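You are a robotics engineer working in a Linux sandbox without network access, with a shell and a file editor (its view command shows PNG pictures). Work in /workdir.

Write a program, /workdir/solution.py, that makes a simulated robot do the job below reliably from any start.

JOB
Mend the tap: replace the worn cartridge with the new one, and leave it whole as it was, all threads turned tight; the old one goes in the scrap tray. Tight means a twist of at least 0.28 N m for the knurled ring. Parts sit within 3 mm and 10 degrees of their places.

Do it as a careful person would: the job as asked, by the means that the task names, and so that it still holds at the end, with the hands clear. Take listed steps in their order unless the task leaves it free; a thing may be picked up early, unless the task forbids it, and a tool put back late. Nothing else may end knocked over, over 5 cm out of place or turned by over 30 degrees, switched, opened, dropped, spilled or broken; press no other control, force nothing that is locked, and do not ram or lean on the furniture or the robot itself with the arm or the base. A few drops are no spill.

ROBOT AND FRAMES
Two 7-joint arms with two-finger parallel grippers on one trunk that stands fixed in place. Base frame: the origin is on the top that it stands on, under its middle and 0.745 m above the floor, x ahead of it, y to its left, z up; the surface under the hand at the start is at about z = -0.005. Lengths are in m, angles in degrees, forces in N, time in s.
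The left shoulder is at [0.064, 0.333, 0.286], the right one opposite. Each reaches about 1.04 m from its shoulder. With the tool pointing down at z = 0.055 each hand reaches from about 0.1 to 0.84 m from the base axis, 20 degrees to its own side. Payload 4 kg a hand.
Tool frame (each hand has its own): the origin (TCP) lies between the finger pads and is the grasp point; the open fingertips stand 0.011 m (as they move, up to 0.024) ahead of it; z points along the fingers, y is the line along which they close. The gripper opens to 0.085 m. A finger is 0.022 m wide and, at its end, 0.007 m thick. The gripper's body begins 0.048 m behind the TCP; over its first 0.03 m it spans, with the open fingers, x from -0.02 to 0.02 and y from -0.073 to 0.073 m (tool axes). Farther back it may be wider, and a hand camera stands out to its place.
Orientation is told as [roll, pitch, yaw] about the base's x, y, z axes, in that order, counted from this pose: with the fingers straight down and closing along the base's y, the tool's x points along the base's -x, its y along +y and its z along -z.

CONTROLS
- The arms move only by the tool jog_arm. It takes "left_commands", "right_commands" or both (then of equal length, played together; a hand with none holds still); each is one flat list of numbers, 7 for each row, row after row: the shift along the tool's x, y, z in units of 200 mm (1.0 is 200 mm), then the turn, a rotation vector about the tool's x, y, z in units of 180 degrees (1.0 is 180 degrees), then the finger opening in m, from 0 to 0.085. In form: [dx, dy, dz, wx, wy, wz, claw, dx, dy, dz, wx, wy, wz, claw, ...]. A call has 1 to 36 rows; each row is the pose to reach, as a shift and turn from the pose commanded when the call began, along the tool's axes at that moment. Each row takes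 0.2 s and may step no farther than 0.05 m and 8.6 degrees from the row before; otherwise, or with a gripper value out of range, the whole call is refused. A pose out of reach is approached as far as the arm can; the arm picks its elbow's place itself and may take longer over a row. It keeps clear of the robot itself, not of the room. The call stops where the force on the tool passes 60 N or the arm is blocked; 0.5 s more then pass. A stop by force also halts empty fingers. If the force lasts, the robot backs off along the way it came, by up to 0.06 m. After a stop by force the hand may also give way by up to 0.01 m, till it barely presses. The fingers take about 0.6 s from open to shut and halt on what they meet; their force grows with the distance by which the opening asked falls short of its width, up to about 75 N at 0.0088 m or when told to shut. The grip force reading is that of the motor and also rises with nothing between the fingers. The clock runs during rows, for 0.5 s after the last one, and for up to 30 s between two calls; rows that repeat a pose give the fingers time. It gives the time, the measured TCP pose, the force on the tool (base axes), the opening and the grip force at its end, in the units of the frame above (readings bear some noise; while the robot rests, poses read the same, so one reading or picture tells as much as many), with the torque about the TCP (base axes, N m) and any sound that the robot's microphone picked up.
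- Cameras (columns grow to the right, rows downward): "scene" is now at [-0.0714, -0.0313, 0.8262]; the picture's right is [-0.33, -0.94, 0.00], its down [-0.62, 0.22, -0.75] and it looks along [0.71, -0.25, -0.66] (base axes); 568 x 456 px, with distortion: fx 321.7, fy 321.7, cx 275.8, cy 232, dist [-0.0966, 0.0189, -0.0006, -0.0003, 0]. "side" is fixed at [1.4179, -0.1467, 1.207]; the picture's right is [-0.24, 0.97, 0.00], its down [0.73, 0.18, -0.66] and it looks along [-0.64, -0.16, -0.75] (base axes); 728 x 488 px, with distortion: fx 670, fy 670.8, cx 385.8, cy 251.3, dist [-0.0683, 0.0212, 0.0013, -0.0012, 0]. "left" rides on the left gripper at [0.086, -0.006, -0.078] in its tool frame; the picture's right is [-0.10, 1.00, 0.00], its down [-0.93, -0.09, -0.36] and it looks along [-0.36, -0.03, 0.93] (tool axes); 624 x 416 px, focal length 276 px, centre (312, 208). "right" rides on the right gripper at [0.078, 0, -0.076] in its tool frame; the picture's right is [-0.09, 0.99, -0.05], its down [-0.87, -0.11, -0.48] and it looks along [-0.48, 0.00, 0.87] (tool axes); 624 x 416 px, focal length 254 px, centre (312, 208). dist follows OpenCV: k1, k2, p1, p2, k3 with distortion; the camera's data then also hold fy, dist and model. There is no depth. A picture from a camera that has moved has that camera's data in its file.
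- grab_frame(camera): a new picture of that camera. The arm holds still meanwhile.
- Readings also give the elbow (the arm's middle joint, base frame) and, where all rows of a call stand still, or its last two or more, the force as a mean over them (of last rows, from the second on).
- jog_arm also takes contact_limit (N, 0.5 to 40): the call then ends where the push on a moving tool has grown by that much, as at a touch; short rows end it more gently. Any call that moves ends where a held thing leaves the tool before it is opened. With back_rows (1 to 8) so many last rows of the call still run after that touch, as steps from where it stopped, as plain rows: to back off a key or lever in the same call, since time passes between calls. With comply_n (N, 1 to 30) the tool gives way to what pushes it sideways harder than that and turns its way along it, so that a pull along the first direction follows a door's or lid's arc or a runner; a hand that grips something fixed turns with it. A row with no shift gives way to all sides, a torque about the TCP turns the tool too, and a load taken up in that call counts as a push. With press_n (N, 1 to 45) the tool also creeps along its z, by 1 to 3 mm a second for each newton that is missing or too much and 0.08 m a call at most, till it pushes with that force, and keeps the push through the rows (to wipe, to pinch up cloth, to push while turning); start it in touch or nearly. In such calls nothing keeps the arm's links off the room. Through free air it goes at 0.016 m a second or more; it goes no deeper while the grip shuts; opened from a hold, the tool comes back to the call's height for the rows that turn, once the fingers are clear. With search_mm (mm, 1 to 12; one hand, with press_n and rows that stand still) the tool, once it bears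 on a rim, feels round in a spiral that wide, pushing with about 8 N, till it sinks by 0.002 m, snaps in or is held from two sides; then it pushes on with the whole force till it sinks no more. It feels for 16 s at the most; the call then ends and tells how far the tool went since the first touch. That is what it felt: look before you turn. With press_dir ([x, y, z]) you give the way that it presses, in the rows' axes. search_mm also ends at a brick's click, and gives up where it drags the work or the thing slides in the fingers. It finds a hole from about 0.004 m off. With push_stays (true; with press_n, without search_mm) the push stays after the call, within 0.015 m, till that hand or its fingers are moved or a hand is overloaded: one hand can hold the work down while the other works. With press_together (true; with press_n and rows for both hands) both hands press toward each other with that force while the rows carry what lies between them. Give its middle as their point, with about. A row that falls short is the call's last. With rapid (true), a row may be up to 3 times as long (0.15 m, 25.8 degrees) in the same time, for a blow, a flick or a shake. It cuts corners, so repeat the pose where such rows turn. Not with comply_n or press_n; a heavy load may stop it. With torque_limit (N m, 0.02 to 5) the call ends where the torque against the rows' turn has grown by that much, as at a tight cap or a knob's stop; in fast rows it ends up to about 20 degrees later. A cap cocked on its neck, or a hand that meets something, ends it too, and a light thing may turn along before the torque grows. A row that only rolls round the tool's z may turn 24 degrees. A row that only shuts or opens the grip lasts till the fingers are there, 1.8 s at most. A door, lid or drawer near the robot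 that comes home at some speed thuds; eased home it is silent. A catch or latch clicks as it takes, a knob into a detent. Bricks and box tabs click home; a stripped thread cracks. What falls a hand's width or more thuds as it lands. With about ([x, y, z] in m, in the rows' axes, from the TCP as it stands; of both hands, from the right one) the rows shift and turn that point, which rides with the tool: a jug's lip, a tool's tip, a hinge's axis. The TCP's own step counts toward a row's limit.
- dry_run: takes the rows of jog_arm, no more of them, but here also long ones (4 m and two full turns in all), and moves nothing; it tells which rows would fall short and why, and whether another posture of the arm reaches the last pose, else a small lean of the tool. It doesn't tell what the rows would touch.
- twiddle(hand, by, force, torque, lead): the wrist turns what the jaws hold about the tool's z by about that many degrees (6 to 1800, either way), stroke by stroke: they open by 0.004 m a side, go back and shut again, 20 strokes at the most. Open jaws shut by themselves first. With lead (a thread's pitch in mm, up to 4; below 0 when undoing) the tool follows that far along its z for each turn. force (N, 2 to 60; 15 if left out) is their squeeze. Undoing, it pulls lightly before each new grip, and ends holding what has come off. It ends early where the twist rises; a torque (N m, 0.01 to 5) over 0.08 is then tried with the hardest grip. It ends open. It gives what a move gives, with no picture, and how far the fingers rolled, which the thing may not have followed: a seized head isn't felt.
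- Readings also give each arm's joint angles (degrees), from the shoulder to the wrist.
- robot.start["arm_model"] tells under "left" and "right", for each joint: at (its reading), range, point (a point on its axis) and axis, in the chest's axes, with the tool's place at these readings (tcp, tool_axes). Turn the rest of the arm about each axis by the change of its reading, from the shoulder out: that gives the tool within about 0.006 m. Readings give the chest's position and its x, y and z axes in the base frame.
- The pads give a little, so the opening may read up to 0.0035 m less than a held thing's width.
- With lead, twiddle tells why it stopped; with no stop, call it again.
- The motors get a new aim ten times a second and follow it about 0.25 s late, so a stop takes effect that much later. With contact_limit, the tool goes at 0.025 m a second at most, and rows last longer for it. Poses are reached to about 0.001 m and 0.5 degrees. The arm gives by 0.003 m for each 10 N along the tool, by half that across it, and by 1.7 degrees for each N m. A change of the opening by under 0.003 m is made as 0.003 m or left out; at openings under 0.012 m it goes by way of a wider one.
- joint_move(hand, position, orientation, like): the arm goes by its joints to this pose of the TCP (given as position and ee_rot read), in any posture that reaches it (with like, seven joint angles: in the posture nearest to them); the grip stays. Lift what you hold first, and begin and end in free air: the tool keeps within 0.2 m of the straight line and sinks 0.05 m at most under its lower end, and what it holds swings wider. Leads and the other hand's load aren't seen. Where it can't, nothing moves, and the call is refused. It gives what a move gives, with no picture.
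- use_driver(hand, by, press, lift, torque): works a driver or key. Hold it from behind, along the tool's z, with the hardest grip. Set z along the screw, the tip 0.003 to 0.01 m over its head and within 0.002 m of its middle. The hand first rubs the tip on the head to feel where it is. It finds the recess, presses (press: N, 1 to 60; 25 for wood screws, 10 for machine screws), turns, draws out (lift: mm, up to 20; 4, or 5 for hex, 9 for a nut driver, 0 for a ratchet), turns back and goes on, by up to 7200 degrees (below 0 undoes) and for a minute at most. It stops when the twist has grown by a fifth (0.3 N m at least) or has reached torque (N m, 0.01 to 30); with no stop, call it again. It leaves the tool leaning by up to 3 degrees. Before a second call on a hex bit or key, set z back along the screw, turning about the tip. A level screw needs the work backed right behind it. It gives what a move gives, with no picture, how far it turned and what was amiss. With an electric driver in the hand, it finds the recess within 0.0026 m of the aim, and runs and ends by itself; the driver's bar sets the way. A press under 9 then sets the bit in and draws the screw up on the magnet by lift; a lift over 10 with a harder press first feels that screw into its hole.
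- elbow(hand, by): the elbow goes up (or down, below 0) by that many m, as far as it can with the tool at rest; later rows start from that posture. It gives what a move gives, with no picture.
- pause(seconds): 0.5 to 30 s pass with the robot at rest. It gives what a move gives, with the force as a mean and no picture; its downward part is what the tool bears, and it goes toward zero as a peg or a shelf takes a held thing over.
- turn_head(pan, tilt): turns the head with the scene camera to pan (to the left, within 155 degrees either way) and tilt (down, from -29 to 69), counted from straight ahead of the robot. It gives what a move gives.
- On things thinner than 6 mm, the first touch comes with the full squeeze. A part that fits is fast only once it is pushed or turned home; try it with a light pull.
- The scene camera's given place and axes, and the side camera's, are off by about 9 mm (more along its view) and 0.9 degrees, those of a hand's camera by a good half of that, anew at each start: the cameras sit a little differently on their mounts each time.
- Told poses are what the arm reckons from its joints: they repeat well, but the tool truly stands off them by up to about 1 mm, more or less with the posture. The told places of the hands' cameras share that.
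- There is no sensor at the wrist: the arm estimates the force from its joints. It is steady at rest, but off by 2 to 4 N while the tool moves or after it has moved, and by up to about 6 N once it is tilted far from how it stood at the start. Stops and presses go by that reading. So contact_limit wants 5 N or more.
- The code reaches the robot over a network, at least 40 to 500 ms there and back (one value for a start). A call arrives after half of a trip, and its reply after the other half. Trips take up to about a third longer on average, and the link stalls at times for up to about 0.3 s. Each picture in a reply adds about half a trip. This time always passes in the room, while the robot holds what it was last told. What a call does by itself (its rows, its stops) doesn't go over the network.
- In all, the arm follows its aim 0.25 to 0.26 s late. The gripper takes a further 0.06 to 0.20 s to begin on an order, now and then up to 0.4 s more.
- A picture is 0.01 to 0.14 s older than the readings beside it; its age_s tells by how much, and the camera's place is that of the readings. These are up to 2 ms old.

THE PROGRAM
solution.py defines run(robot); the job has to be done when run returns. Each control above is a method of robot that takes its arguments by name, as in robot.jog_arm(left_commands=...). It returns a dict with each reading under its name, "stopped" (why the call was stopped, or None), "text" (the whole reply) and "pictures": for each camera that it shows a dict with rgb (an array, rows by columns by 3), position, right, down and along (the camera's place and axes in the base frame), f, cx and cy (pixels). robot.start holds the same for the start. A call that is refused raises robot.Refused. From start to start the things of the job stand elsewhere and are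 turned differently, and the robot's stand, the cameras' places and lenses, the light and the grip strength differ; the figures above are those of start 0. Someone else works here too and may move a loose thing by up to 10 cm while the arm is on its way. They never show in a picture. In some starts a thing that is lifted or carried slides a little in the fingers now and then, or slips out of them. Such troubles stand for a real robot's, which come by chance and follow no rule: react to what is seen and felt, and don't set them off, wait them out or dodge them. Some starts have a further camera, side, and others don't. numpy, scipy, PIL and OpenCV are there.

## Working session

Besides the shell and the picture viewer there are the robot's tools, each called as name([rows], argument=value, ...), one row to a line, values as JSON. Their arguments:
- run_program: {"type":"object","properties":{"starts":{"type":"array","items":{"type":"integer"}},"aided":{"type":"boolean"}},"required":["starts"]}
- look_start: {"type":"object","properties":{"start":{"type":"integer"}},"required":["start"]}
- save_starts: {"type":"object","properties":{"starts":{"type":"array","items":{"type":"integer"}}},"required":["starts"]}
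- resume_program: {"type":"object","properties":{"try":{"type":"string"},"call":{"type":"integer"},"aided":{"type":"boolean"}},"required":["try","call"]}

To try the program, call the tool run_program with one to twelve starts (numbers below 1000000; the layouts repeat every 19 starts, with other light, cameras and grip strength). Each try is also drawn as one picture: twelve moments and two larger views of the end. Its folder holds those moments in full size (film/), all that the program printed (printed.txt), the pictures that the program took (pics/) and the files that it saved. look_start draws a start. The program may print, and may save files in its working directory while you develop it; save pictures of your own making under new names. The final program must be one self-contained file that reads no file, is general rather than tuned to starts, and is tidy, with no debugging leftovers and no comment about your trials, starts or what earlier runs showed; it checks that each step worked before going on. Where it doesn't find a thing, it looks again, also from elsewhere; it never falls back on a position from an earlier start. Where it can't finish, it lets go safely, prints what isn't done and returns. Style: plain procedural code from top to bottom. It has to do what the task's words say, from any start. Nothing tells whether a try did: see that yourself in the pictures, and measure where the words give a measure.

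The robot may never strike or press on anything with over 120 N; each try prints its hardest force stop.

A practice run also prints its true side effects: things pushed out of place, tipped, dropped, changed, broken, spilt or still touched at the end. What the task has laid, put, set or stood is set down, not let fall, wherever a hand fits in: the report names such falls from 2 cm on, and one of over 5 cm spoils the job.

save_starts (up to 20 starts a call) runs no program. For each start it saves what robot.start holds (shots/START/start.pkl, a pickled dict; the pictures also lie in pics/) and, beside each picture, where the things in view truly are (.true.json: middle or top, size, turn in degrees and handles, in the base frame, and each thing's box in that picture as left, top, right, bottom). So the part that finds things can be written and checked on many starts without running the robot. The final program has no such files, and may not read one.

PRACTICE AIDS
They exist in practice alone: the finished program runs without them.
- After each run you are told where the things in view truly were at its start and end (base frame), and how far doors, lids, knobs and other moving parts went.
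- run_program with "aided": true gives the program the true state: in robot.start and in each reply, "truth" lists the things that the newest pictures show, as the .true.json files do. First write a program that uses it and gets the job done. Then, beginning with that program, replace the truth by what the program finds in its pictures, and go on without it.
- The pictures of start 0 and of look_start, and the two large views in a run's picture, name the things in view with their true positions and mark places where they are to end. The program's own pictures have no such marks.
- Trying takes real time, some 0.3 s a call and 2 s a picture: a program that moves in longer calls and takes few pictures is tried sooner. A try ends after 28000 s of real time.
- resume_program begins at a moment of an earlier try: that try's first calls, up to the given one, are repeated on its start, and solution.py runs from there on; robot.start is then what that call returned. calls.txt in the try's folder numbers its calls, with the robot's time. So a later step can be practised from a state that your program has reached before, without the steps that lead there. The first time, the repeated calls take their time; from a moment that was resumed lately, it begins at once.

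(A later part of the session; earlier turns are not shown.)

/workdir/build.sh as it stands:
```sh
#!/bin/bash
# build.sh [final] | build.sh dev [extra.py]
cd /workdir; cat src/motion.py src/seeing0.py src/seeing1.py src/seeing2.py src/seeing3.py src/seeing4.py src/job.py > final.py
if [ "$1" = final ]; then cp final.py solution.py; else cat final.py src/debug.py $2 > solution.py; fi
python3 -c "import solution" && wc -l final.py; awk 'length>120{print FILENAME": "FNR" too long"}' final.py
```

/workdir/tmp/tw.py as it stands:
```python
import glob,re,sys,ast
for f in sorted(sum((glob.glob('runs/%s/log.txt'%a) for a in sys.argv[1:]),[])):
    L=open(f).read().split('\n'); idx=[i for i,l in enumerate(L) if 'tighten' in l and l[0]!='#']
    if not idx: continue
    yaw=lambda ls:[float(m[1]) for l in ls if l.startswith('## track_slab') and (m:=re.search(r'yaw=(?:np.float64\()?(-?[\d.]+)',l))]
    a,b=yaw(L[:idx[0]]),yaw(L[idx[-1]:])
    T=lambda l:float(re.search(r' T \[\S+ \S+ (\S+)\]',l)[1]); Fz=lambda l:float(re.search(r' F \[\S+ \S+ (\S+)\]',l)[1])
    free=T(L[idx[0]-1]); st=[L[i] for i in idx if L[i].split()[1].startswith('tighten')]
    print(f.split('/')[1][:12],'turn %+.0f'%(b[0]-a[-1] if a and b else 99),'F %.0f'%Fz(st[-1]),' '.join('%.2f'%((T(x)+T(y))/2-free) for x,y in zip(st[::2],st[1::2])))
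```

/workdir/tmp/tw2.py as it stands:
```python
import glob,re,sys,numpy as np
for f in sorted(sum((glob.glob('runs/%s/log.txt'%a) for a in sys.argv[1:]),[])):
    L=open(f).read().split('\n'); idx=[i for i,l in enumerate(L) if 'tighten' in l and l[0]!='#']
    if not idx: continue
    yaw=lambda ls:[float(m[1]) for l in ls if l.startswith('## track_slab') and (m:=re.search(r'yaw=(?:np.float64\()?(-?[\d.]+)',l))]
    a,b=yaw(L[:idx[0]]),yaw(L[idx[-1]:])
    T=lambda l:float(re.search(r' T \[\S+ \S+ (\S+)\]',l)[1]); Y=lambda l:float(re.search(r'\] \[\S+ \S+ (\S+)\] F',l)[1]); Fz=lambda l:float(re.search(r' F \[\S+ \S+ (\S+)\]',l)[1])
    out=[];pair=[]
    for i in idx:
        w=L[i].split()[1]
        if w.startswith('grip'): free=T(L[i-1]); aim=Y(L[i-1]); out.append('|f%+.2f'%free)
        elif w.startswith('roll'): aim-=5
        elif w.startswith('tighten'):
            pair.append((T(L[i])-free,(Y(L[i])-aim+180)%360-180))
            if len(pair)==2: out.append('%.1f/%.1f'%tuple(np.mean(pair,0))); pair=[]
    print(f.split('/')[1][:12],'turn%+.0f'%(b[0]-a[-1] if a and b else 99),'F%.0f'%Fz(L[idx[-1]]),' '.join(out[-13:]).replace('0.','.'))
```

run_program(starts=[272,267,269,270,274,277,278,279,280,281,282,283], aided=true)

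```text
start 272: the program ran to its end; ended at 977 s after 597 calls; force stops 0; side effects: none; picture: runs/069_start272/film.png
truly, at the start (base frame, m): new cartridge middle [0.664, -0.264, 0.041], turned 91.0 degrees; chrome dome middle [0.414, -0.356, 0.132], turned 45.0 degrees; tap lever middle [0.438, -0.379, 0.16], turned 45.0 degrees; scrap tray top [0.589, -0.134, 0.008], turned 139.0 degrees; tap leaflet middle [0.258, -0.067, 0.125], turned 62.0 degrees; scrap tray middle [0.589, -0.134, 0.015], turned 139.0 degrees; mixer tap middle [0.439, -0.381, 0.063], turned 45.0 degrees
truly, at the end (base frame, m): new cartridge middle [0.418, -0.36, 0.122], turned 41.0 degrees; chrome dome middle [0.417, -0.359, 0.132], turned 41.0 degrees; tap lever middle [0.439, -0.384, 0.16], turned 40.0 degrees; worn cartridge middle [0.592, -0.135, 0.045], turned -158.0 degrees; scrap tray top [0.591, -0.137, 0.008], turned 139.0 degrees; scrap tray middle [0.591, -0.137, 0.015], turned 139.0 degrees; mixer tap middle [0.441, -0.386, 0.063], turned 41.0 degrees; tap repair board middle [0.456, -0.369, 0.0], turned 44.0 degrees; tap leaflet middle [0.258, -0.067, 0.125], turned 62.0 degrees
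The tap is mended, and the worn cartridge is in the tray. [597]

start 267: the program ran to its end; ended at 1190 s after 635 calls; force stops 0; side effects: none; picture: runs/069_start267/film.png
truly, at the start (base frame, m): new cartridge middle [0.773, -0.265, 0.033], turned -171.0 degrees; chrome dome middle [0.601, -0.33, 0.12], turned 44.0 degrees; tap lever middle [0.623, -0.353, 0.146], turned 44.0 degrees; scrap tray top [0.715, -0.166, 0.002], turned -43.0 degrees; tap leaflet middle [0.366, -0.099, 0.13], turned 39.0 degrees; mixer tap middle [0.625, -0.354, 0.054], turned 44.0 degrees
truly, at the end (base frame, m): new cartridge middle [0.605, -0.333, 0.11], turned 43.0 degrees; chrome dome middle [0.604, -0.332, 0.12], turned 44.0 degrees; tap lever middle [0.626, -0.355, 0.146], turned 44.0 degrees; worn cartridge middle [0.717, -0.165, 0.037], turned -166.0 degrees; scrap tray top [0.717, -0.167, 0.002], turned -44.0 degrees; scrap tray middle [0.717, -0.167, 0.009], turned -44.0 degrees; mixer tap middle [0.628, -0.356, 0.054], turned 44.0 degrees; tap repair board middle [0.621, -0.37, -0.005], turned 56.0 degrees; tap leaflet middle [0.366, -0.099, 0.13], turned 39.0 degrees
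Trying to screw the ring tight: the ring sits 3 mm off its height. [374]
The tap is mended, and the worn cartridge is in the tray. [635]

start 269: the program ran to its end; ended at 1042 s after 577 calls; force stops 0; side effects: none; picture: runs/069_start269/film.png
truly, at the start (base frame, m): new cartridge middle [0.658, -0.179, 0.038], turned 135.0 degrees; chrome dome middle [0.405, -0.3, 0.125], turned 41.0 degrees; tap lever middle [0.425, -0.324, 0.151], turned 41.0 degrees; scrap tray top [0.556, -0.153, 0.007], turned 35.0 degrees; mixer tap middle [0.427, -0.326, 0.059], turned 41.0 degrees; tap repair board middle [0.415, -0.35, 0.0], turned 37.0 degrees; tap leaflet middle [0.303, -0.08, 0.128], turned 34.0 degrees
truly, at the end (base frame, m): new cartridge middle [0.408, -0.304, 0.115], turned 41.0 degrees; chrome dome middle [0.408, -0.303, 0.125], turned 41.0 degrees; tap lever middle [0.428, -0.327, 0.151], turned 40.0 degrees; worn cartridge middle [0.558, -0.154, 0.042], turned -169.0 degrees; scrap tray top [0.558, -0.155, 0.007], turned 35.0 degrees; scrap tray middle [0.558, -0.155, 0.014], turned 35.0 degrees; tap leaflet middle [0.303, -0.08, 0.128], turned 34.0 degrees; mixer tap middle [0.43, -0.329, 0.059], turned 40.0 degrees; tap repair board middle [0.417, -0.352, 0.0], turned 37.0 degrees
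The tap is mended, and the worn cartridge is in the tray. [577]

start 270: the program ran to its end; ended at 932 s after 548 calls; force stops 0; side effects: none; picture: runs/069_start270/film.png
truly, at the start (base frame, m): new cartridge middle [0.748, -0.273, 0.037], turned 46.0 degrees; chrome dome middle [0.561, -0.305, 0.122], turned 45.0 degrees; tap lever middle [0.583, -0.327, 0.148], turned 45.0 degrees; scrap tray top [0.748, -0.139, 0.007], turned 62.0 degrees; tap leaflet middle [0.348, -0.044, 0.138], turned 61.0 degrees; mixer tap middle [0.584, -0.329, 0.057], turned 45.0 degrees; tap repair board middle [0.565, -0.347, -0.001], turned 48.0 degrees
truly, at the end (base frame, m): new cartridge middle [0.565, -0.309, 0.112], turned 44.0 degrees; chrome dome middle [0.564, -0.308, 0.122], turned 44.0 degrees; tap lever middle [0.586, -0.33, 0.148], turned 44.0 degrees; worn cartridge middle [0.752, -0.139, 0.041], turned -165.0 degrees; scrap tray top [0.751, -0.141, 0.007], turned 62.0 degrees; scrap tray middle [0.751, -0.141, 0.014], turned 62.0 degrees; mixer tap middle [0.588, -0.332, 0.057], turned 44.0 degrees; tap repair board middle [0.567, -0.349, -0.001], turned 48.0 degrees; tap leaflet middle [0.348, -0.044, 0.138], turned 61.0 degrees
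The tap is mended, and the worn cartridge is in the tray. [548]

start 274: the program ran to its end; ended at 1006 s after 617 calls; force stops 0; side effects: none; picture: runs/069_start274/film.png
truly, at the start (base frame, m): new cartridge middle [0.68, 0.117, 0.042], turned 131.0 degrees; chrome dome middle [0.446, -0.078, 0.13], turned 80.0 degrees; tap lever middle [0.478, -0.083, 0.156], turned 80.0 degrees; scrap tray top [0.538, 0.115, 0.01], turned -120.0 degrees; tap leaflet middle [0.193, 0.039, 0.131], turned 83.0 degrees; mixer tap middle [0.48, -0.083, 0.063], turned 80.0 degrees; tap repair board middle [0.508, -0.079, 0.003], turned 79.0 degrees
truly, at the end (base frame, m): new cartridge middle [0.45, -0.08, 0.12], turned 80.0 degrees; chrome dome middle [0.448, -0.079, 0.13], turned 80.0 degrees; tap lever middle [0.48, -0.084, 0.156], turned 81.0 degrees; worn cartridge middle [0.538, 0.117, 0.046], turned -136.0 degrees; scrap tray top [0.539, 0.115, 0.01], turned -120.0 degrees; scrap tray middle [0.539, 0.115, 0.017], turned -120.0 degrees; mixer tap middle [0.482, -0.085, 0.063], turned 80.0 degrees; tap repair board middle [0.51, -0.08, 0.003], turned 79.0 degrees; tap leaflet middle [0.193, 0.039, 0.131], turned 83.0 degrees
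The tap is mended, and the worn cartridge is in the tray. [617]

start 277: the program ran to its end; ended at 1118 s after 565 calls; force stops 0; side effects: none; picture: runs/069_start277/film.png
truly, at the start (base frame, m): new cartridge middle [0.626, -0.351, 0.037], turned 28.0 degrees; chrome dome middle [0.353, -0.412, 0.129], turned 46.0 degrees; tap lever middle [0.377, -0.435, 0.157], turned 46.0 degrees; scrap tray top [0.515, -0.238, 0.004], turned 47.0 degrees; mixer tap middle [0.379, -0.437, 0.059], turned 46.0 degrees; tap leaflet middle [0.283, -0.109, 0.129], turned 42.0 degrees; tap repair board middle [0.395, -0.47, -0.003], turned 37.0 degrees
truly, at the end (base frame, m): new cartridge middle [0.354, -0.415, 0.119], turned 47.0 degrees; chrome dome middle [0.353, -0.414, 0.129], turned 47.0 degrees; tap lever middle [0.377, -0.437, 0.157], turned 46.0 degrees; worn cartridge middle [0.517, -0.239, 0.041], turned -170.0 degrees; scrap tray top [0.517, -0.242, 0.004], turned 47.0 degrees; scrap tray middle [0.517, -0.242, 0.011], turned 47.0 degrees; tap leaflet middle [0.283, -0.109, 0.129], turned 42.0 degrees; mixer tap middle [0.379, -0.439, 0.059], turned 47.0 degrees; tap repair board middle [0.397, -0.474, -0.003], turned 37.0 degrees
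The tap is mended, and the worn cartridge is in the tray. [565]

start 278: the program ran to its end; ended at 991 s after 620 calls; force stops 0; side effects: none; picture: runs/069_start278/film.png
truly, at the start (base frame, m): new cartridge middle [0.62, 0.225, 0.043], turned 19.0 degrees; chrome dome middle [0.542, 0.034, 0.134], turned 94.0 degrees; tap lever middle [0.575, 0.037, 0.162], turned 94.0 degrees; scrap tray top [0.484, 0.226, 0.01], turned -172.0 degrees; scrap tray middle [0.484, 0.226, 0.017], turned -172.0 degrees; tap leaflet middle [0.246, 0.025, 0.136], turned 97.0 degrees; mixer tap middle [0.577, 0.037, 0.065], turned 94.0 degrees
truly, at the end (base frame, m): new cartridge middle [0.548, 0.035, 0.124], turned 95.0 degrees; chrome dome middle [0.546, 0.035, 0.134], turned 95.0 degrees; tap lever middle [0.579, 0.038, 0.162], turned 94.0 degrees; worn cartridge middle [0.487, 0.226, 0.047], turned -14.0 degrees; scrap tray top [0.487, 0.227, 0.01], turned -172.0 degrees; scrap tray middle [0.487, 0.227, 0.017], turned -172.0 degrees; tap leaflet middle [0.246, 0.025, 0.136], turned 97.0 degrees; mixer tap middle [0.582, 0.038, 0.065], turned 95.0 degrees; tap repair board middle [0.59, 0.038, 0.003], turned 94.0 degrees
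The tap is mended, and the worn cartridge is in the tray. [620]

start 279: the program ran to its end; ended at 997 s after 522 calls; force stops 0; side effects: none; picture: runs/069_start279/film.png
truly, at the start (base frame, m): new cartridge middle [0.574, -0.083, 0.039], turned -48.0 degrees; chrome dome middle [0.45, -0.254, 0.122], turned 57.0 degrees; tap lever middle [0.475, -0.27, 0.147], turned 57.0 degrees; scrap tray top [0.71, -0.075, 0.01], turned -13.0 degrees; tap leaflet middle [0.252, -0.028, 0.124], turned 66.0 degrees; mixer tap middle [0.477, -0.271, 0.059], turned 57.0 degrees; tap repair board middle [0.497, -0.278, 0.003], turned 53.0 degrees
truly, at the end (base frame, m): new cartridge middle [0.451, -0.254, 0.112], turned 58.0 degrees; chrome dome middle [0.45, -0.254, 0.122], turned 58.0 degrees; tap lever middle [0.476, -0.27, 0.147], turned 58.0 degrees; worn cartridge middle [0.714, -0.074, 0.043], turned -159.0 degrees; scrap tray top [0.712, -0.077, 0.01], turned -13.0 degrees; scrap tray middle [0.712, -0.077, 0.017], turned -13.0 degrees; mixer tap middle [0.478, -0.271, 0.059], turned 58.0 degrees; tap repair board middle [0.5, -0.28, 0.003], turned 53.0 degrees; tap leaflet middle [0.252, -0.028, 0.124], turned 66.0 degrees
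The tap is mended, and the worn cartridge is in the tray. [522]

start 280: the program ran to its end; ended at 994 s after 576 calls; force stops 0; side effects: none; picture: runs/069_start280/film.png
truly, at the start (base frame, m): new cartridge middle [0.609, 0.098, 0.035], turned 101.0 degrees; chrome dome middle [0.496, -0.106, 0.118], turned 70.0 degrees; tap lever middle [0.524, -0.116, 0.143], turned 70.0 degrees; scrap tray top [0.506, 0.113, 0.006], turned -41.0 degrees; mixer tap middle [0.527, -0.117, 0.055], turned 70.0 degrees; tap repair board middle [0.53, -0.143, -0.001], turned 77.0 degrees; scrap tray middle [0.506, 0.113, 0.012], turned -41.0 degrees; tap leaflet middle [0.224, -0.014, 0.129], turned 74.0 degrees
truly, at the end (base frame, m): new cartridge middle [0.497, -0.108, 0.109], turned 69.0 degrees; chrome dome middle [0.496, -0.107, 0.118], turned 74.0 degrees; tap lever middle [0.525, -0.117, 0.143], turned 71.0 degrees; worn cartridge middle [0.508, 0.114, 0.039], turned -140.0 degrees; scrap tray top [0.509, 0.112, 0.006], turned -41.0 degrees; scrap tray middle [0.509, 0.112, 0.012], turned -41.0 degrees; mixer tap middle [0.527, -0.118, 0.055], turned 70.0 degrees; tap leaflet middle [0.224, -0.014, 0.129], turned 74.0 degrees; tap repair board middle [0.534, -0.145, -0.001], turned 77.0 degrees
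The tap is mended, and the worn cartridge is in the tray. [576]

start 281: the program ran to its end; ended at 1097 s after 647 calls; force stops 0; side effects: none; picture: runs/069_start281/film.png
truly, at the start (base frame, m): new cartridge middle [0.676, -0.037, 0.038], turned -154.0 degrees; chrome dome middle [0.457, -0.248, 0.122], turned 63.0 degrees; tap lever middle [0.484, -0.261, 0.147], turned 63.0 degrees; scrap tray top [0.583, -0.004, 0.009], turned 168.0 degrees; tap leaflet middle [0.286, 0.033, 0.124], turned 51.0 degrees; mixer tap middle [0.486, -0.263, 0.058], turned 63.0 degrees; tap repair board middle [0.492, -0.255, 0.001], turned 51.0 degrees
truly, at the end (base frame, m): new cartridge middle [0.461, -0.251, 0.112], turned 62.0 degrees; chrome dome middle [0.46, -0.25, 0.122], turned 62.0 degrees; tap lever middle [0.487, -0.265, 0.147], turned 61.0 degrees; worn cartridge middle [0.585, -0.007, 0.042], turned -147.0 degrees; scrap tray top [0.585, -0.008, 0.009], turned 168.0 degrees; scrap tray middle [0.585, -0.008, 0.015], turned 168.0 degrees; tap leaflet middle [0.286, 0.033, 0.124], turned 51.0 degrees; mixer tap middle [0.489, -0.265, 0.058], turned 62.0 degrees; tap repair board middle [0.494, -0.257, 0.001], turned 51.0 degrees
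The tap is mended, and the worn cartridge is in the tray. [647]

start 282: the program ran to its end; ended at 1073 s after 615 calls; force stops 0; side effects: none; picture: runs/069_start282/film.png
truly, at the start (base frame, m): new cartridge middle [0.343, 0.23, 0.038], turned 81.0 degrees; chrome dome middle [0.436, 0.253, 0.129], turned 117.0 degrees; tap lever middle [0.466, 0.268, 0.157], turned 117.0 degrees; scrap tray top [0.336, 0.45, 0.005], turned 19.0 degrees; tap leaflet middle [0.212, 0.058, 0.131], turned 115.0 degrees; mixer tap middle [0.468, 0.269, 0.06], turned 117.0 degrees; scrap tray middle [0.336, 0.45, 0.012], turned 19.0 degrees; tap repair board middle [0.477, 0.255, -0.002], turned 126.0 degrees
truly, at the end (base frame, m): new cartridge middle [0.439, 0.256, 0.119], turned 111.0 degrees; chrome dome middle [0.438, 0.255, 0.129], turned 111.0 degrees; tap lever middle [0.469, 0.267, 0.157], turned 111.0 degrees; worn cartridge middle [0.337, 0.451, 0.042], turned 21.0 degrees; scrap tray top [0.338, 0.452, 0.005], turned 19.0 degrees; scrap tray middle [0.338, 0.452, 0.012], turned 19.0 degrees; mixer tap middle [0.471, 0.268, 0.06], turned 111.0 degrees; tap repair board middle [0.48, 0.257, -0.002], turned 126.0 degrees
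The tap is mended, and the worn cartridge is in the tray. [615]

start 283: the program ran to its end; ended at 1319 s after 692 calls; force stops 0; side effects: none; picture: runs/069_start283/film.png
truly, at the start (base frame, m): new cartridge middle [0.706, 0.061, 0.038], turned -125.0 degrees; chrome dome middle [0.55, -0.093, 0.126], turned 68.0 degrees; tap lever middle [0.579, -0.104, 0.153], turned 68.0 degrees; scrap tray top [0.614, 0.124, 0.007], turned 87.0 degrees; tap leaflet middle [0.255, -0.064, 0.124], turned 67.0 degrees; scrap tray middle [0.614, 0.124, 0.014], turned 87.0 degrees
truly, at the end (base frame, m): new cartridge middle [0.556, -0.095, 0.116], turned 67.0 degrees; chrome dome middle [0.554, -0.094, 0.126], turned 67.0 degrees; tap lever middle [0.584, -0.107, 0.153], turned 68.0 degrees; worn cartridge middle [0.621, 0.123, 0.042], turned -142.0 degrees; scrap tray top [0.619, 0.121, 0.007], turned 87.0 degrees; scrap tray middle [0.619, 0.121, 0.014], turned 87.0 degrees; mixer tap middle [0.586, -0.107, 0.059], turned 68.0 degrees; tap repair board middle [0.585, -0.131, 0.0], turned 78.0 degrees; tap leaflet middle [0.255, -0.064, 0.124], turned 67.0 degrees
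The tap is mended, and the worn cartridge is in the tray. [692]
```

```bash
cd /workdir && ./build.sh final; for d in runs/069*; do echo $d gap $(grep "## lag" $d/log.txt | awk '{print $5}' | sort -n | head -1)mm $(grep "## turns_along" $d/log.txt | cut -d' ' -f3 | tr '\n' ' '); done; python3 tmp/tw.py '069*' | awk '{print $1,$2,$3,$4,$5,"steps",NF-5,"last",$(NF-2),$(NF-1),$NF}'
```

```text
1990 final.py
runs/069_start267 gap 31mm False False
runs/069_start269 gap 16mm False False False
runs/069_start270 gap 12mm False False
runs/069_start272 gap 17mm False False
runs/069_start274 gap 13mm False False
runs/069_start277 gap 19mm False False
runs/069_start278 gap 17mm False False False
runs/069_start279 gap 15mm False False
runs/069_start280 gap 14mm False False
runs/069_start281 gap 17mm False False False
runs/069_start282 gap 17mm False False False
runs/069_start283 gap 17mm False False False
069_start267 turn -0 F 19 steps 4 last 0.01 0.17 0.60
069_start269 turn -1 F 24 steps 23 last -0.04 0.51 0.67
069_start270 turn -0 F 18 steps 11 last 0.06 0.16 0.60
069_start272 turn -4 F 33 steps 16 last 0.18 0.17 1.15
069_start274 turn -0 F 15 steps 17 last 0.46 0.49 0.72
069_start277 turn +1 F 20 steps 13 last 0.34 0.49 0.77
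069_start278 turn +0 F 19 steps 23 last 0.01 0.09 0.36
069_start279 turn +1 F 23 steps 13 last 0.19 0.43 0.65
069_start280 turn +0 F 19 steps 15 last 0.29 -0.04 0.77
069_start281 turn -0 F 19 steps 23 last 0.55 0.59 0.78
069_start282 turn -6 F 17 steps 22 last 0.01 0.36 0.80
069_start283 turn -0 F 14 steps 24 last -0.06 0.77 0.85
```

```bash
cd /workdir && wc -l solution.py && cp solution.py tmp/solution_check.py && ./build.sh final && cmp solution.py tmp/solution_check.py && echo same && python3 -c "import ast;ast.parse(open('solution.py').read())" && grep -n -i -E "truth|open\(|pickle|imwrite|\.save\(|debug|start [0-9]" solution.py | head; ls -d runs/* 2>/dev/null | tail -3; ls
```

```text
1990 solution.py
1990 final.py
same
runs/069_start281
runs/069_start282
runs/069_start283
build.sh
dev.py
dw.py
dy.py
e1.py
e10.py
e11.py
e2.py
e3.py
e4.py
e5.py
e6.py
e7.py
e8.py
e9.py
ed.py
final.py
g.sh
gl.py
gl2.py
gl3.py
gl4.py
gl5.py
h.sh
lg.sh
lib0.py
mkres.py
mont.py
old
pg.py
pics
pm.py
pv.py
runs
shots
sm.py
solution.py
src
start0
t1.py
t10.py
t11.py
t12.py
t13.py
t14.py
t15.py
t16.py
t17.py
t18.py
t19.py
t2.py
t20.py
t21.py
t22.py
t23.py
t24.py
t25.py
t26.py
t27.py
t28.py
t29.py
t3.py
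t30.py
t31.py
t32.py
t33.py
t34.py
t35.py
t36.py
t37.py
t38.py
t39.py
t4.py
t40.py
t41.py
t5.py
t6.py
t7.py
t8.py
t9.py
tmp
tr.py
```

```bash
cd /workdir && cat tmp/sh.py | head -40; python3 tmp/tw2.py '069*' 2>&1 | tail -40
```

```text
import sys,re
n=0
for l in open('runs/%s/log.txt'%sys.argv[1]):
    if re.match(r'\d+ (roll<tighten|roll<screw_down|press<hold_tap_down<tighten|press<screw_down)',l):
        k=re.search(r'knur\S*',l); m=re.search(r'mixe\S*',l)
        print(l.split()[0],l.split()[1][:11],*re.search(r'(\S+)\] \[\S+ \S+ (\S+)\] F \[\S+ \S+ (\S+)\] T \[\S+ \S+ (\S+)\] w (\S+) (\S*)',l).groups(),k and k[0].split(',')[-1],m and m[0].split('/')[1]); n+=1
    if n>int(sys.argv[2]): break
069_start267 turn-0 F19 |f-.09 .6/1.0 |f-.04 -.0/.0 .1/-.1 .6/.9
069_start269 turn-1 F24 -.2/-.1 -.1/.2 .0/.3 -.1/-.1 .0/-.1 -.0/.0 -.0/-.1 .1/-.2 -.2/.1 |f+.09 -.1/-.1 .4/.6 .6/.8
069_start270 turn-0 F18 |f+.02 .1/-.2 .1/-.4 .1/-.5 .0/-.4 -.0/-.4 .1/-.4 .1/-.4 .1/-.3 .1/-.5 .2/-.4 |f+.02 .6/.7
069_start272 turn-4 F33 .0/.0 -.1/.2 -.1/.1 -.1/-.1 -.2/.1 -.2/-.0 |f-.08 .1/.1 .3/.2 .6/.2 .3/.8 .3/.7 1.3/1.5
069_start274 turn-0 F15 .1/.3 -.0/.1 .1/.0 .1/.0 .0/.0 |f+.13 .3/.8 .3/.8 .2/.5 .3/.8 .3/.8 .3/1.0 .6/1.3
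069_start277 turn+1 F20 .1/-.0 .0/.3 .0/.0 -.1/.1 .1/.2 .0/.2 .1/.1 .1/.0 .1/.1 |f-.02 .3/.2 .5/.5 .7/1.1
069_start278 turn+0 F19 -.2/.5 -.1/.4 .2/.3 .0/.4 -.0/.4 -.0/.2 .1/.4 .0/.2 .0/.3 |f-.22 .2/.6 .3/.7 .6/1.1
069_start279 turn+1 F23 -.0/.0 -.0/.1 -.0/-.2 .2/.1 -.1/.1 -.1/.0 .1/.2 .0/.3 .0/.1 |f-.07 .2/.3 .5/.7 .7/1.0
069_start280 turn+0 F19 .0/.1 .0/-.2 .1/.1 -.0/-.1 .1/.1 .0/-.0 .1/-.1 |f+.15 .5/1.0 .4/1.0 .3/1.0 -.1/.4 .7/1.3
069_start281 turn-0 F19 -.1/.1 -.1/-.1 -.0/.1 .0/.0 .0/.2 .1/-.2 -.0/.0 -.1/-.1 -.0/.1 |f+.12 .4/1.0 .4/.8 .6/1.1
069_start282 turn-6 F17 -.2/.3 -.2/.0 -.1/.1 -.1/.1 -.0/.2 .2/.2 .1/.3 .1/.0 .0/.2 -.1/.4 |f+.01 .2/1.1 .7/1.8
069_start283 turn-0 F14 .1/.2 .1/.3 .1/.2 .0/.3 .2/.1 .2/.2 .3/.4 .2/.3 |f-.09 .2/.0 -.2/-.5 .6/.7 .7/.9
```

```bash
cd /workdir && python3 tmp/sh.py 069_start267 30; grep -n "^def " solution.py | sed -n 1,200p | tr '\n' ' ' | cut -c1-6000
```

```text
65:def altered(record, **changes): 71:def heading(degrees): 75:def bearing(vector): 79:def wrap(angle, period=360.0): 83:def at(xy, z): 87:def apart(first, second): 92:def turn(vector): 96:def twist_between(first, second): 100:def between(first, second, share): 104:def tool_axes(yaw, lean=UPRIGHT): 109:def yaw_and_lean(frame): 115:def slant(frame): 120:def lean_toward(way, degrees): 125:def box(u, v, z): 129:def circle(radius, z, count=12): 133:def grid(middle, half, cell, z): 140:def placed(points, xy, z, yaw, scale): 145:def on_tap(tap, points): 149:def over_slab(tap, points): 154:def level(tap, height): 158:def middle_of(name): 162:def handle_points(u, v, z): 168:def corners(name): 174:def body_points(tap, name, middle, axes): 179:def tip_length(opening): 184:def hand_hulls(opening): 195:def whole_hand(opening): 204:def hand_points(opening): 210:def hand_faces(opening):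 214:def clearance(points, opening, place, frame): 222:def make_arm(robot, hand): 230:def ask(arm, control, **arguments): 239:def position(arm): 243:def pose(arm): 248:def push(arm, way=DOWN): 253:def width(arm): 257:def shoulder(arm): 261:def outward(arm, place): 265:def wrist_angle(arm, place, yaw): 270:def wrist_yaw(arm, place, angle=0.0): 274:def in_reach(arm, place, frame): 279:def wrist_bend(arm, place, frame): 287:def lean_to_reach(arm, place, yaw=0.0, point=(0, 0, 0), lean=UPRIGHT): 297:def miss(arm, wanted): 303:def check_hold(arm): 314:def jog(arm, poses, **options): 333:def stand(arm, rows=1, **options): 337:def grip(arm, opening): 343:def slide(arm, vector, step, **options): 348:def shift(arm, rise, step, **options): 353:def let_go(arm, distance=0.04): 359:def roll(arm, degrees, step=12, lead=0.0, **options): 366:def raise_elbow(arm): 375:def move(arm, place, yaw=None, lean=None, step=0.03, rest=0, **options): 399:def move_exactly(arm, place, yaw, lean=UPRIGHT): 408:def high_place(arm, way): 412:def swing(arm, way): 428:def creep(arm, way, goal): 441:def touch_down(arm, lowest): 445:def press(arm, newtons): 453:def ease(arm): 458:def pull(arm, height, newtons): 467:def lift_lightly(arm, height): 479:def make_view(picture, fix=np.zeros(6)): 490:def refit(view, fix): 495:def project(view, points): 504:def unproject(view, pixels, z): 511:def sample(image, pixels): 519:def tints(rgb): 525:def ramp(values, low, high): 529:def blur(image, sigma): 533:def clear_of(view, hulls, margin): 545:def slab_tints(rgb): 550:def search_slab(view, middle, reach, floor, yaws): 580:def slab_outline(): 588:def tap_hulls(tap): 595:def slab_lines(tap): 601:def slab_edges(view, tap, reach): 623:def find_dots(view, near, z, scale, reach): 644:def changed(tap, change): 650:def edge_errors(view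, tap, edges): 655:def calibrate(views, tap, fix, touches=()): 677:def track_slab(view, tap, reaches=(9, 3)): 703:def read_cues(view, mat): 720:def edge_match(view, points, tangents): 729:def has_colour(views, name, middle, axes, scale): 737:def find_round(view, name, near, reach, floor, scale): 752:def find_rib(view, place, floor, scale): 763:def find_lever(view, near, reach, floor, scale): 779:def find_tray(view, near, reach, floor): 797:def tray_cover(view, tray, floor): 805:def around_slab(tap): 810:def find_mat(views, tap): 828:def find_leaflet(views, tap): 850:def skin(name): 871:def aspects(name): 897:def air_under(tap, name, middles, frames): 903:def pose_scores(views, name, middles, frames, tap, stride=1): 921:def softened(view, sigma): 929:def bustle(views, points): 939:def likely_places(views, earlier, tap, mat): 951:def find_pose(views, name, place, tap): 982:def headroom(job, *places): 988:def rise(job, *places): 996:def travel(job, place, yaw=None, lean=None): 1008:def hover(job, place, yaw=None, lean=None): 1012:def look(job): 1021:def look_down_on(job, place, height=0.3, angle=0): 1040:def without(job, view, hulls=()): 1045:def standing(job, name, thing): 1050:def spot(job, view, name, near, reach): 1067:def locate(job, name): 1087:def still_there(job, name, thing, slack): 1096:def work_yaw(job, way=0): 1102:def search_tap(job): 1113:def follow_tap(job): 1127:def glance(job): 1138:def choose_hand(job): 1150:def find_tap(job): 1164:def sound(job, place, z, margin, opening=SHUT): 1175:def survey(job): 1206:def outline(job, name, thing): 1215:def obstacles(job, but=None, above=0.003): 1226:def free_place(job, name): 1243:def grip_yaws(job, name, thing): 1264:def access(job, things, grasp, middle, axes): 1279:def open_for(job, part): 1283:def grip_place(job,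 part, place, foot): 1288:def hand_pose(grasp, middle, axes): 1293:def come_over(job, part, tcp, yaw): 1298:def squeeze(job, part, tcp, yaw): 1307:def hold(job, name, yaw): 1313:def resting_pose(job, foot): 1329:def set_down(job, foot): 1341:def park(job): 1355:def fetch(job, name): 1386:def examine(job, name, place, views, known): 1399:def find_fallen(job, name): 1422:def grasps(tap, name, pitches, depths, endwise=False): 1437:def best_grasps(job, name, middle, axes): 1456:def take(arm, grasp, place): 1468:def pick_up(job, grasp, middle, axes): 1484:def meeting_axes(giver, first, second): 1493:def hands_gap(giver, first, second): 1508:def plan_relay(job, first): 1523:def hand_over(giver, taker, grasp): 1536:def turn_over(job, second, third): 1558:def stand_up(job, name, middle, axes): 1570:def helper_side(job): 1575:def hold_tap_down(job): 1606:def release_tap(job): 1622:def draw_out(job, name): 1633:def feel_column(job, tcp): 1650:def turn_back(job, tcp, angle): 1662:def grip_ring(job): 1667:def lifts_off(job): 1682:def unscrew(job, tcp): 1698:def reach_round(job, part, tcp, yaw): 1716:def take_off(job, name): 1744:def put_aside(job, name): 1754:def over_tray(job, place): 1761:def scrap(job, name): 1780:def has_entered(arm, home): 1793:def fit_on(job, name, yaw, newtons): 1817:def check_seat(job, name): 1833:def turns_along(job): 1839:def tighten(job): 1861:def screw_down(job): 1880:def put_on(job, name): 1899:def check_tap(job): 1911:def check_tray(job): 1922:def get_clear(job):
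```

```bash
cd /workdir && awk '/^def grip_ring/,/^def put_on_dome|^def refit_dome/' solution.py | head -330
```

```text
def grip_ring(job):
    if abs(grip(job.arm, SHUT) - PARTS["ring"].width * job.tap.scale / 1000) > 0.004:
        raise Trouble("the fingers missed the ring")


def lifts_off(job):
    """Try the ring with a light pull, and draw it off the tap if it is free."""
    arm = job.arm
    before, free = position(arm)[2], push(arm)
    for lift in (0.0045, 0.002):
        shift(arm, lift, 0.0025)
        if push(arm) < min(free, 0) - 6:
            break
        if position(arm)[2] > before + 0.003:
            hold(job, "ring", 0)
            return lift_lightly(arm, before + PARTS["ring"].travel / 1000)
    ease(arm)
    return False


def unscrew(job, tcp):
    """Undo the ring, which the fingers are shut on, till it lifts. Pressing keeps the tap still as it breaks loose."""
    arm = job.arm
    press(arm, 22)
    roll(arm, -40, 5, PITCH)
    ease(arm)
    for stroke in range(16):
        if lifts_off(job):
            return
        if stroke:
            turn_back(job, tcp, -STROKE / 2)
            grip_ring(job)
        roll(arm, -STROKE if stroke else 40 - STROKE, lead=PITCH)
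    raise Trouble("the ring does not come off")


def reach_round(job, part, tcp, yaw):
    """Bring the fingers round a part on the tap, and tell their yaw.

    A part that has fallen back may sit high and askew; then they try again wider, and at last also crosswise.
    """
    arm = job.arm
    move(arm, arm.aim[0], yaw, UPRIGHT)
    come_over(job, part, tcp + [0, 0, 0.025 * (job.attempt > 0)], yaw)
    for turned in (0, 90):
        if not touch_down(arm, tcp[2]):
            break
        rise(job)
        arm.opening = part.size / 1000 + 0.03
        yaw -= np.copysign(turned, wrist_angle(arm, tcp, yaw))
        hover(job, tcp, yaw, UPRIGHT)
    return yaw


def take_off(job, name):
    """Take a part off the tap, a cartridge by its neck or however it lies there; tells whether it was still on it."""
    arm, is_cartridge = job.arm, "cartridge" in name
    part = PARTS["worn cartridge" if is_cartridge else name]
    follow_tap(job)
    arm.opening = open_for(job, part)
    if name == "ring" and not job.felt_offset.any():
        feel_column(job, grip_place(job, part, job.tap.place, part.seat))
    tcp = grip_place(job, part, job.tap.place, part.seat)
    yaw = work_yaw(job, -90 * helper_side(job))
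    if name == "lever":
        yaw = wrist_yaw(arm, tcp, wrap(wrist_angle(arm, tcp, job.tap.yaw), 180))
    if name == "dome":      # by two of its flats, so that it can't turn in the fingers
        yaw += wrap(job.tap.yaw - yaw, part.period)
    if name == "ring":
        yaw = wrist_yaw(arm, tcp, -STROKE / 2)
    yaw = reach_round(job, part, tcp, yaw)
    if not (squeeze(job, part, tcp, yaw) or is_cartridge and width(arm) > 0.02):
        let_go(arm)
        return False
    if name != "ring":
        hold(job, name, yaw - job.tap.yaw)
        draw_out(job, name)
    elif not lifts_off(job):
        unscrew(job, tcp)
    return True


def put_aside(job, name):
    """Stand a part on the mat: off the tap or, if it isn't there, from wherever it lies."""
    if name in job.loose:
        return
    if take_off(job, name):
        park(job)
    else:
        stand_up(job, name, *find_fallen(job, name))


def over_tray(job, place):
    """Hover over a place and tell whether the tray is still there."""
    hover(job, place, wrist_yaw(job.arm, place))
    tray = spot(job, look(job), "tray", place, 0.15)
    return tray is not None and apart(tray.place, place) < 0.015


def scrap(job, name):
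    """Take the worn cartridge out, or up from where it lies, and set it down in the tray."""
    place = locate(job, "tray").place
    if name in job.loose or not take_off(job, name):
        lying = standing(job, name, job.loose.pop(name)) if name in job.loose else find_fallen(job, name)
        pick_up(job, best_grasps(job, name, *lying)[0][1], *lying)
    for tried in range(3):
        if tried or not over_tray(job, place):
            place = locate(job, "tray").place
        if set_down(job, at(place, level(job.tap, 4))) < 0.009:
            break
    let_go(job.arm)
    job.loose[name] = SimpleNamespace(place=place, yaw=0)
    if apart(locate(job, "tray").place, place) > 0.025:
        raise Trouble("the tray is not under the worn cartridge")


# ---------------------------------------------------------------- putting it together

def has_entered(arm, home):
    """Whether the held part is in its seat. It may have slid in the fingers, so a hand a little high feels sideways."""
    proud = position(arm)[2] - home[2]
    if not 0.008 < proud < 0.017:
        return proud <= 0.008
    ease(arm)
    way, pushes = arm.aim[1][:, 1], []
    for distance in (0.004, -0.008, 0.004):
        slide(arm, distance * way, 0.002)
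        pushes.append(push(arm, way))
    return pushes[0] - pushes[1] > 7


def fit_on(job, name, yaw, newtons):
    """Lower the held part onto the tap, feel for its seat if need be, and press it in."""
    arm, part = job.arm, PARTS[name]
    home = grip_place(job, part, job.tap.place, part.seat)
    move(arm, at(home, arm.aim[0][2]), yaw, UPRIGHT)
    move_exactly(arm, home + [0, 0, (part.travel + 4) / 1000], yaw)
    for twist in (5, -10, None):
        touch_down(arm, home[2] - 0.008)
        if not has_entered(arm, home):
            ease(arm)
            stand(arm, 5, press_n=12, search_mm=4)
            arm.aim = pose(arm)
            touch_down(arm, home[2] - 0.012)
        press(arm, newtons)
        if has_entered(arm, home):
            return
        ease(arm)
        if twist is None:
            raise Trouble(f"the {name} does not go in")
        shift(arm, 0.004, 0.002)
        if part.period >= 90:
            roll(arm, twist)


def check_seat(job, name):
    """Feel the top of a part on the tap; if it stands proud, press it home."""
    part = PARTS[name]
    top = level(job.tap, part.seat + part.height - THREAD * (name == "ring"))
    opening = 0.029 * job.tap.scale if name in ("ring", "dome") else SHUT
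    follow_tap(job)
    proud = sound(job, job.tap.place, top, 0.018, opening) - top
    if proud > 0.0012 and name != "ring":
        press(job.arm, 45)
        ease(job.arm)
        proud = position(job.arm)[2] - tip_length(opening) - top
    shift(job.arm, 0.03, 0.015)
    if abs(proud) > 0.0022:
        raise Trouble(f"the {name} sits {proud * 1000:.0f} mm off its height")


def turns_along(job):
    """Whether the loose tap may have turned with the ring."""
    seen = track_slab(look(job), job.tap, (16, 5))
    return seen is None or seen.yaw < job.tap.yaw - 3


def tighten(job):
    """Turn the ring on in small steps from a fresh grip, and tell whether it came to hold against a firm twist."""
    arm = job.arm
    free = arm.reply[arm.hand + "_torque"][2]
    grip_ring(job)
    press(arm, 22)
    for _ in range(10):
        if not job.way_back and turns_along(job):
            ease(arm)       # a push does not outlast a swing of the other arm
            hold_tap_down(job)
            press(arm, 22)
        roll(arm, 5, 2.5, PITCH)
        twists, lags = [], []
        for _ in range(2):
            stand(arm)
            twists.append(arm.reply[arm.hand + "_torque"][2] - free)
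            lags.append(twist_between(pose(arm)[1], arm.aim[1])[2])
        if np.mean(twists) > TIGHT and np.mean(lags) > 1.7 * TIGHT:
            return True
    return False


def screw_down(job):
    """Screw the ring, which lies on its thread between the fingers, down till it is tight."""
    arm, part = job.arm, PARTS["ring"]
    tcp = grip_place(job, part, position(arm), part.seat)
    roomy = wrist_angle(arm, tcp, work_yaw(job, -90 * helper_side(job)))        # leaves room for the other hand
    for _ in range(16):
        if roll(arm, STROKE, lead=PITCH, torque_limit=0.3):
            turn_back(job, tcp, roomy + 20)
            tight = tighten(job)
            ease(arm)
            release_tap(job)
            if tight:
                return
        turn_back(job, tcp, STROKE / 2)
        grip_ring(job)
        press(arm, 10)
    raise Trouble("the ring does not come tight")


def put_on(job, name):
    """Fetch a part from the mat, or afresh from the tap if it sat wrong there, and fit it."""
    arm = job.arm
    put_aside(job, name)
    fetch(job, name)
    follow_tap(job)
    if name == "ring":
        fit_on(job, name, wrist_yaw(arm, job.tap.place, STROKE / 2), 10)
        screw_down(job)
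    else:
        yaw = job.tap.yaw + yaw_and_lean(arm.held.frame)[0]
        fit_on(job, name, yaw, 42)
    ease(arm)
    if name == "new cartridge":     # feeling for its seat may have turned it
        move(arm, arm.aim[0], yaw, yaw_and_lean(arm.aim[1])[1])
    let_go(arm)
    check_seat(job, name)


def check_tap(job):
    """Take the hand away, and see that the lever points along the spout."""
    tap = job.tap
    job.arm.opening = WIDE
    for angle in (0, 50, -50):
        view = read_cues(look_down_on(job, on_tap(tap, [60, 0, 0]), 0.33, angle), job.mat)
        hub, yaw, score = find_lever(view, tap.place, 0.02, level(tap, PARTS["lever"].seat), tap.scale)
        if score > 0.22 and apart(hub, tap.place) < 0.004 and abs(wrap(yaw - tap.yaw)) < 8:
            return
    raise Trouble("the lever is not seen in its place")


def check_tray(job):
    """See that the worn cartridge is still in the tray."""
    tray = locate(job, "tray")
    for angle in (0, 50, -50):
        if tray_cover(look_down_on(job, tray.place, angle=angle), tray, job.tap.floor) > 0.07:
            return
    raise Trouble("the tray is empty")


# ---------------------------------------------------------------- the job

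def get_clear(job):
    """After trouble: stand what the hand holds on the mat, let go of what is fast, and take both hands away."""
    arm = job.arm
    release_tap(job)
    ease(arm)
    tips = position(arm) + DOWN * tip_length(width(arm))
    on_stem = apart(tips, job.tap.place) < 0.02 and tips[2] < level(job.tap, 152) and width(arm) < 0.03
    if arm.held and on_stem and "cartridge" not in arm.held.name:
        arm.held = None
    if arm.held and lift_lightly(arm, min(arm.aim[0][2] + 0.045, job.tap.floor + CLEAR_OF_TAP)):
        park(job)
    elif arm.opening < WIDE:
        grip(arm, width(arm) + 0.012)
    rise(job)


def give_up(job):
    """Set down what the hand still holds, right where it is."""
    if job.arm.held:
        with suppress(Trouble):
            touch_down(job.arm, job.tap.floor)
            ease(job.arm)
            let_go(job.arm, 0.08)


STEPS = [
    ("find the tap", find_tap),
    ("measure the tap", survey),
    ("take the lever off", put_aside, "lever"),
    ("take the dome off", put_aside, "dome"),
    ("unscrew the ring", put_aside, "ring"),
    ("put the worn cartridge in the tray", scrap, "worn cartridge"),
    ("put the new cartridge in", put_on, "new cartridge"),
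    ("screw the ring tight", put_on, "ring"),
    ("put the dome on", put_on, "dome"),
    ("put the lever on", put_on, "lever"),
    ("leave the tap whole", check_tap),
    ("leave the worn cartridge in the tray", check_tray),
]


def try_step(job, title, step, *arguments):
    """Do a step, beginning it again after trouble, and tell whether it worked."""
    for job.attempt in range(6):
        try:
            if job.arm.held:
                get_clear(job)
            step(job, *arguments)
            return True
        except Trouble as trouble:
            print(f"Trying to {title}: {trouble}.")
        try:
            get_clear(job)
        except Trouble as trouble:
            print(f"Trying to get clear: {trouble}.")
    return False


def run(robot):
    job = SimpleNamespace(arm=make_arm(robot, "left"), helper=make_arm(robot, "right"),
                          tap=SimpleNamespace(place=WORK_MIDDLE, yaw=0.0, floor=0.0, scale=1.0),
                          fix=np.zeros(6), felt_offset=np.zeros(2), leaflet=np.zeros((0, 3)), loose={},
                          doubted=[], way_back=[], failed_ways=[])
    for done, step in enumerate(STEPS):
        if not try_step(job, *step):
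            give_up(job)
            print("Not done: " + "; ".join(title for title, *_ in STEPS[done:]) + ".")
            return
    print("The tap is mended, and the worn cartridge is in the tray.")
```

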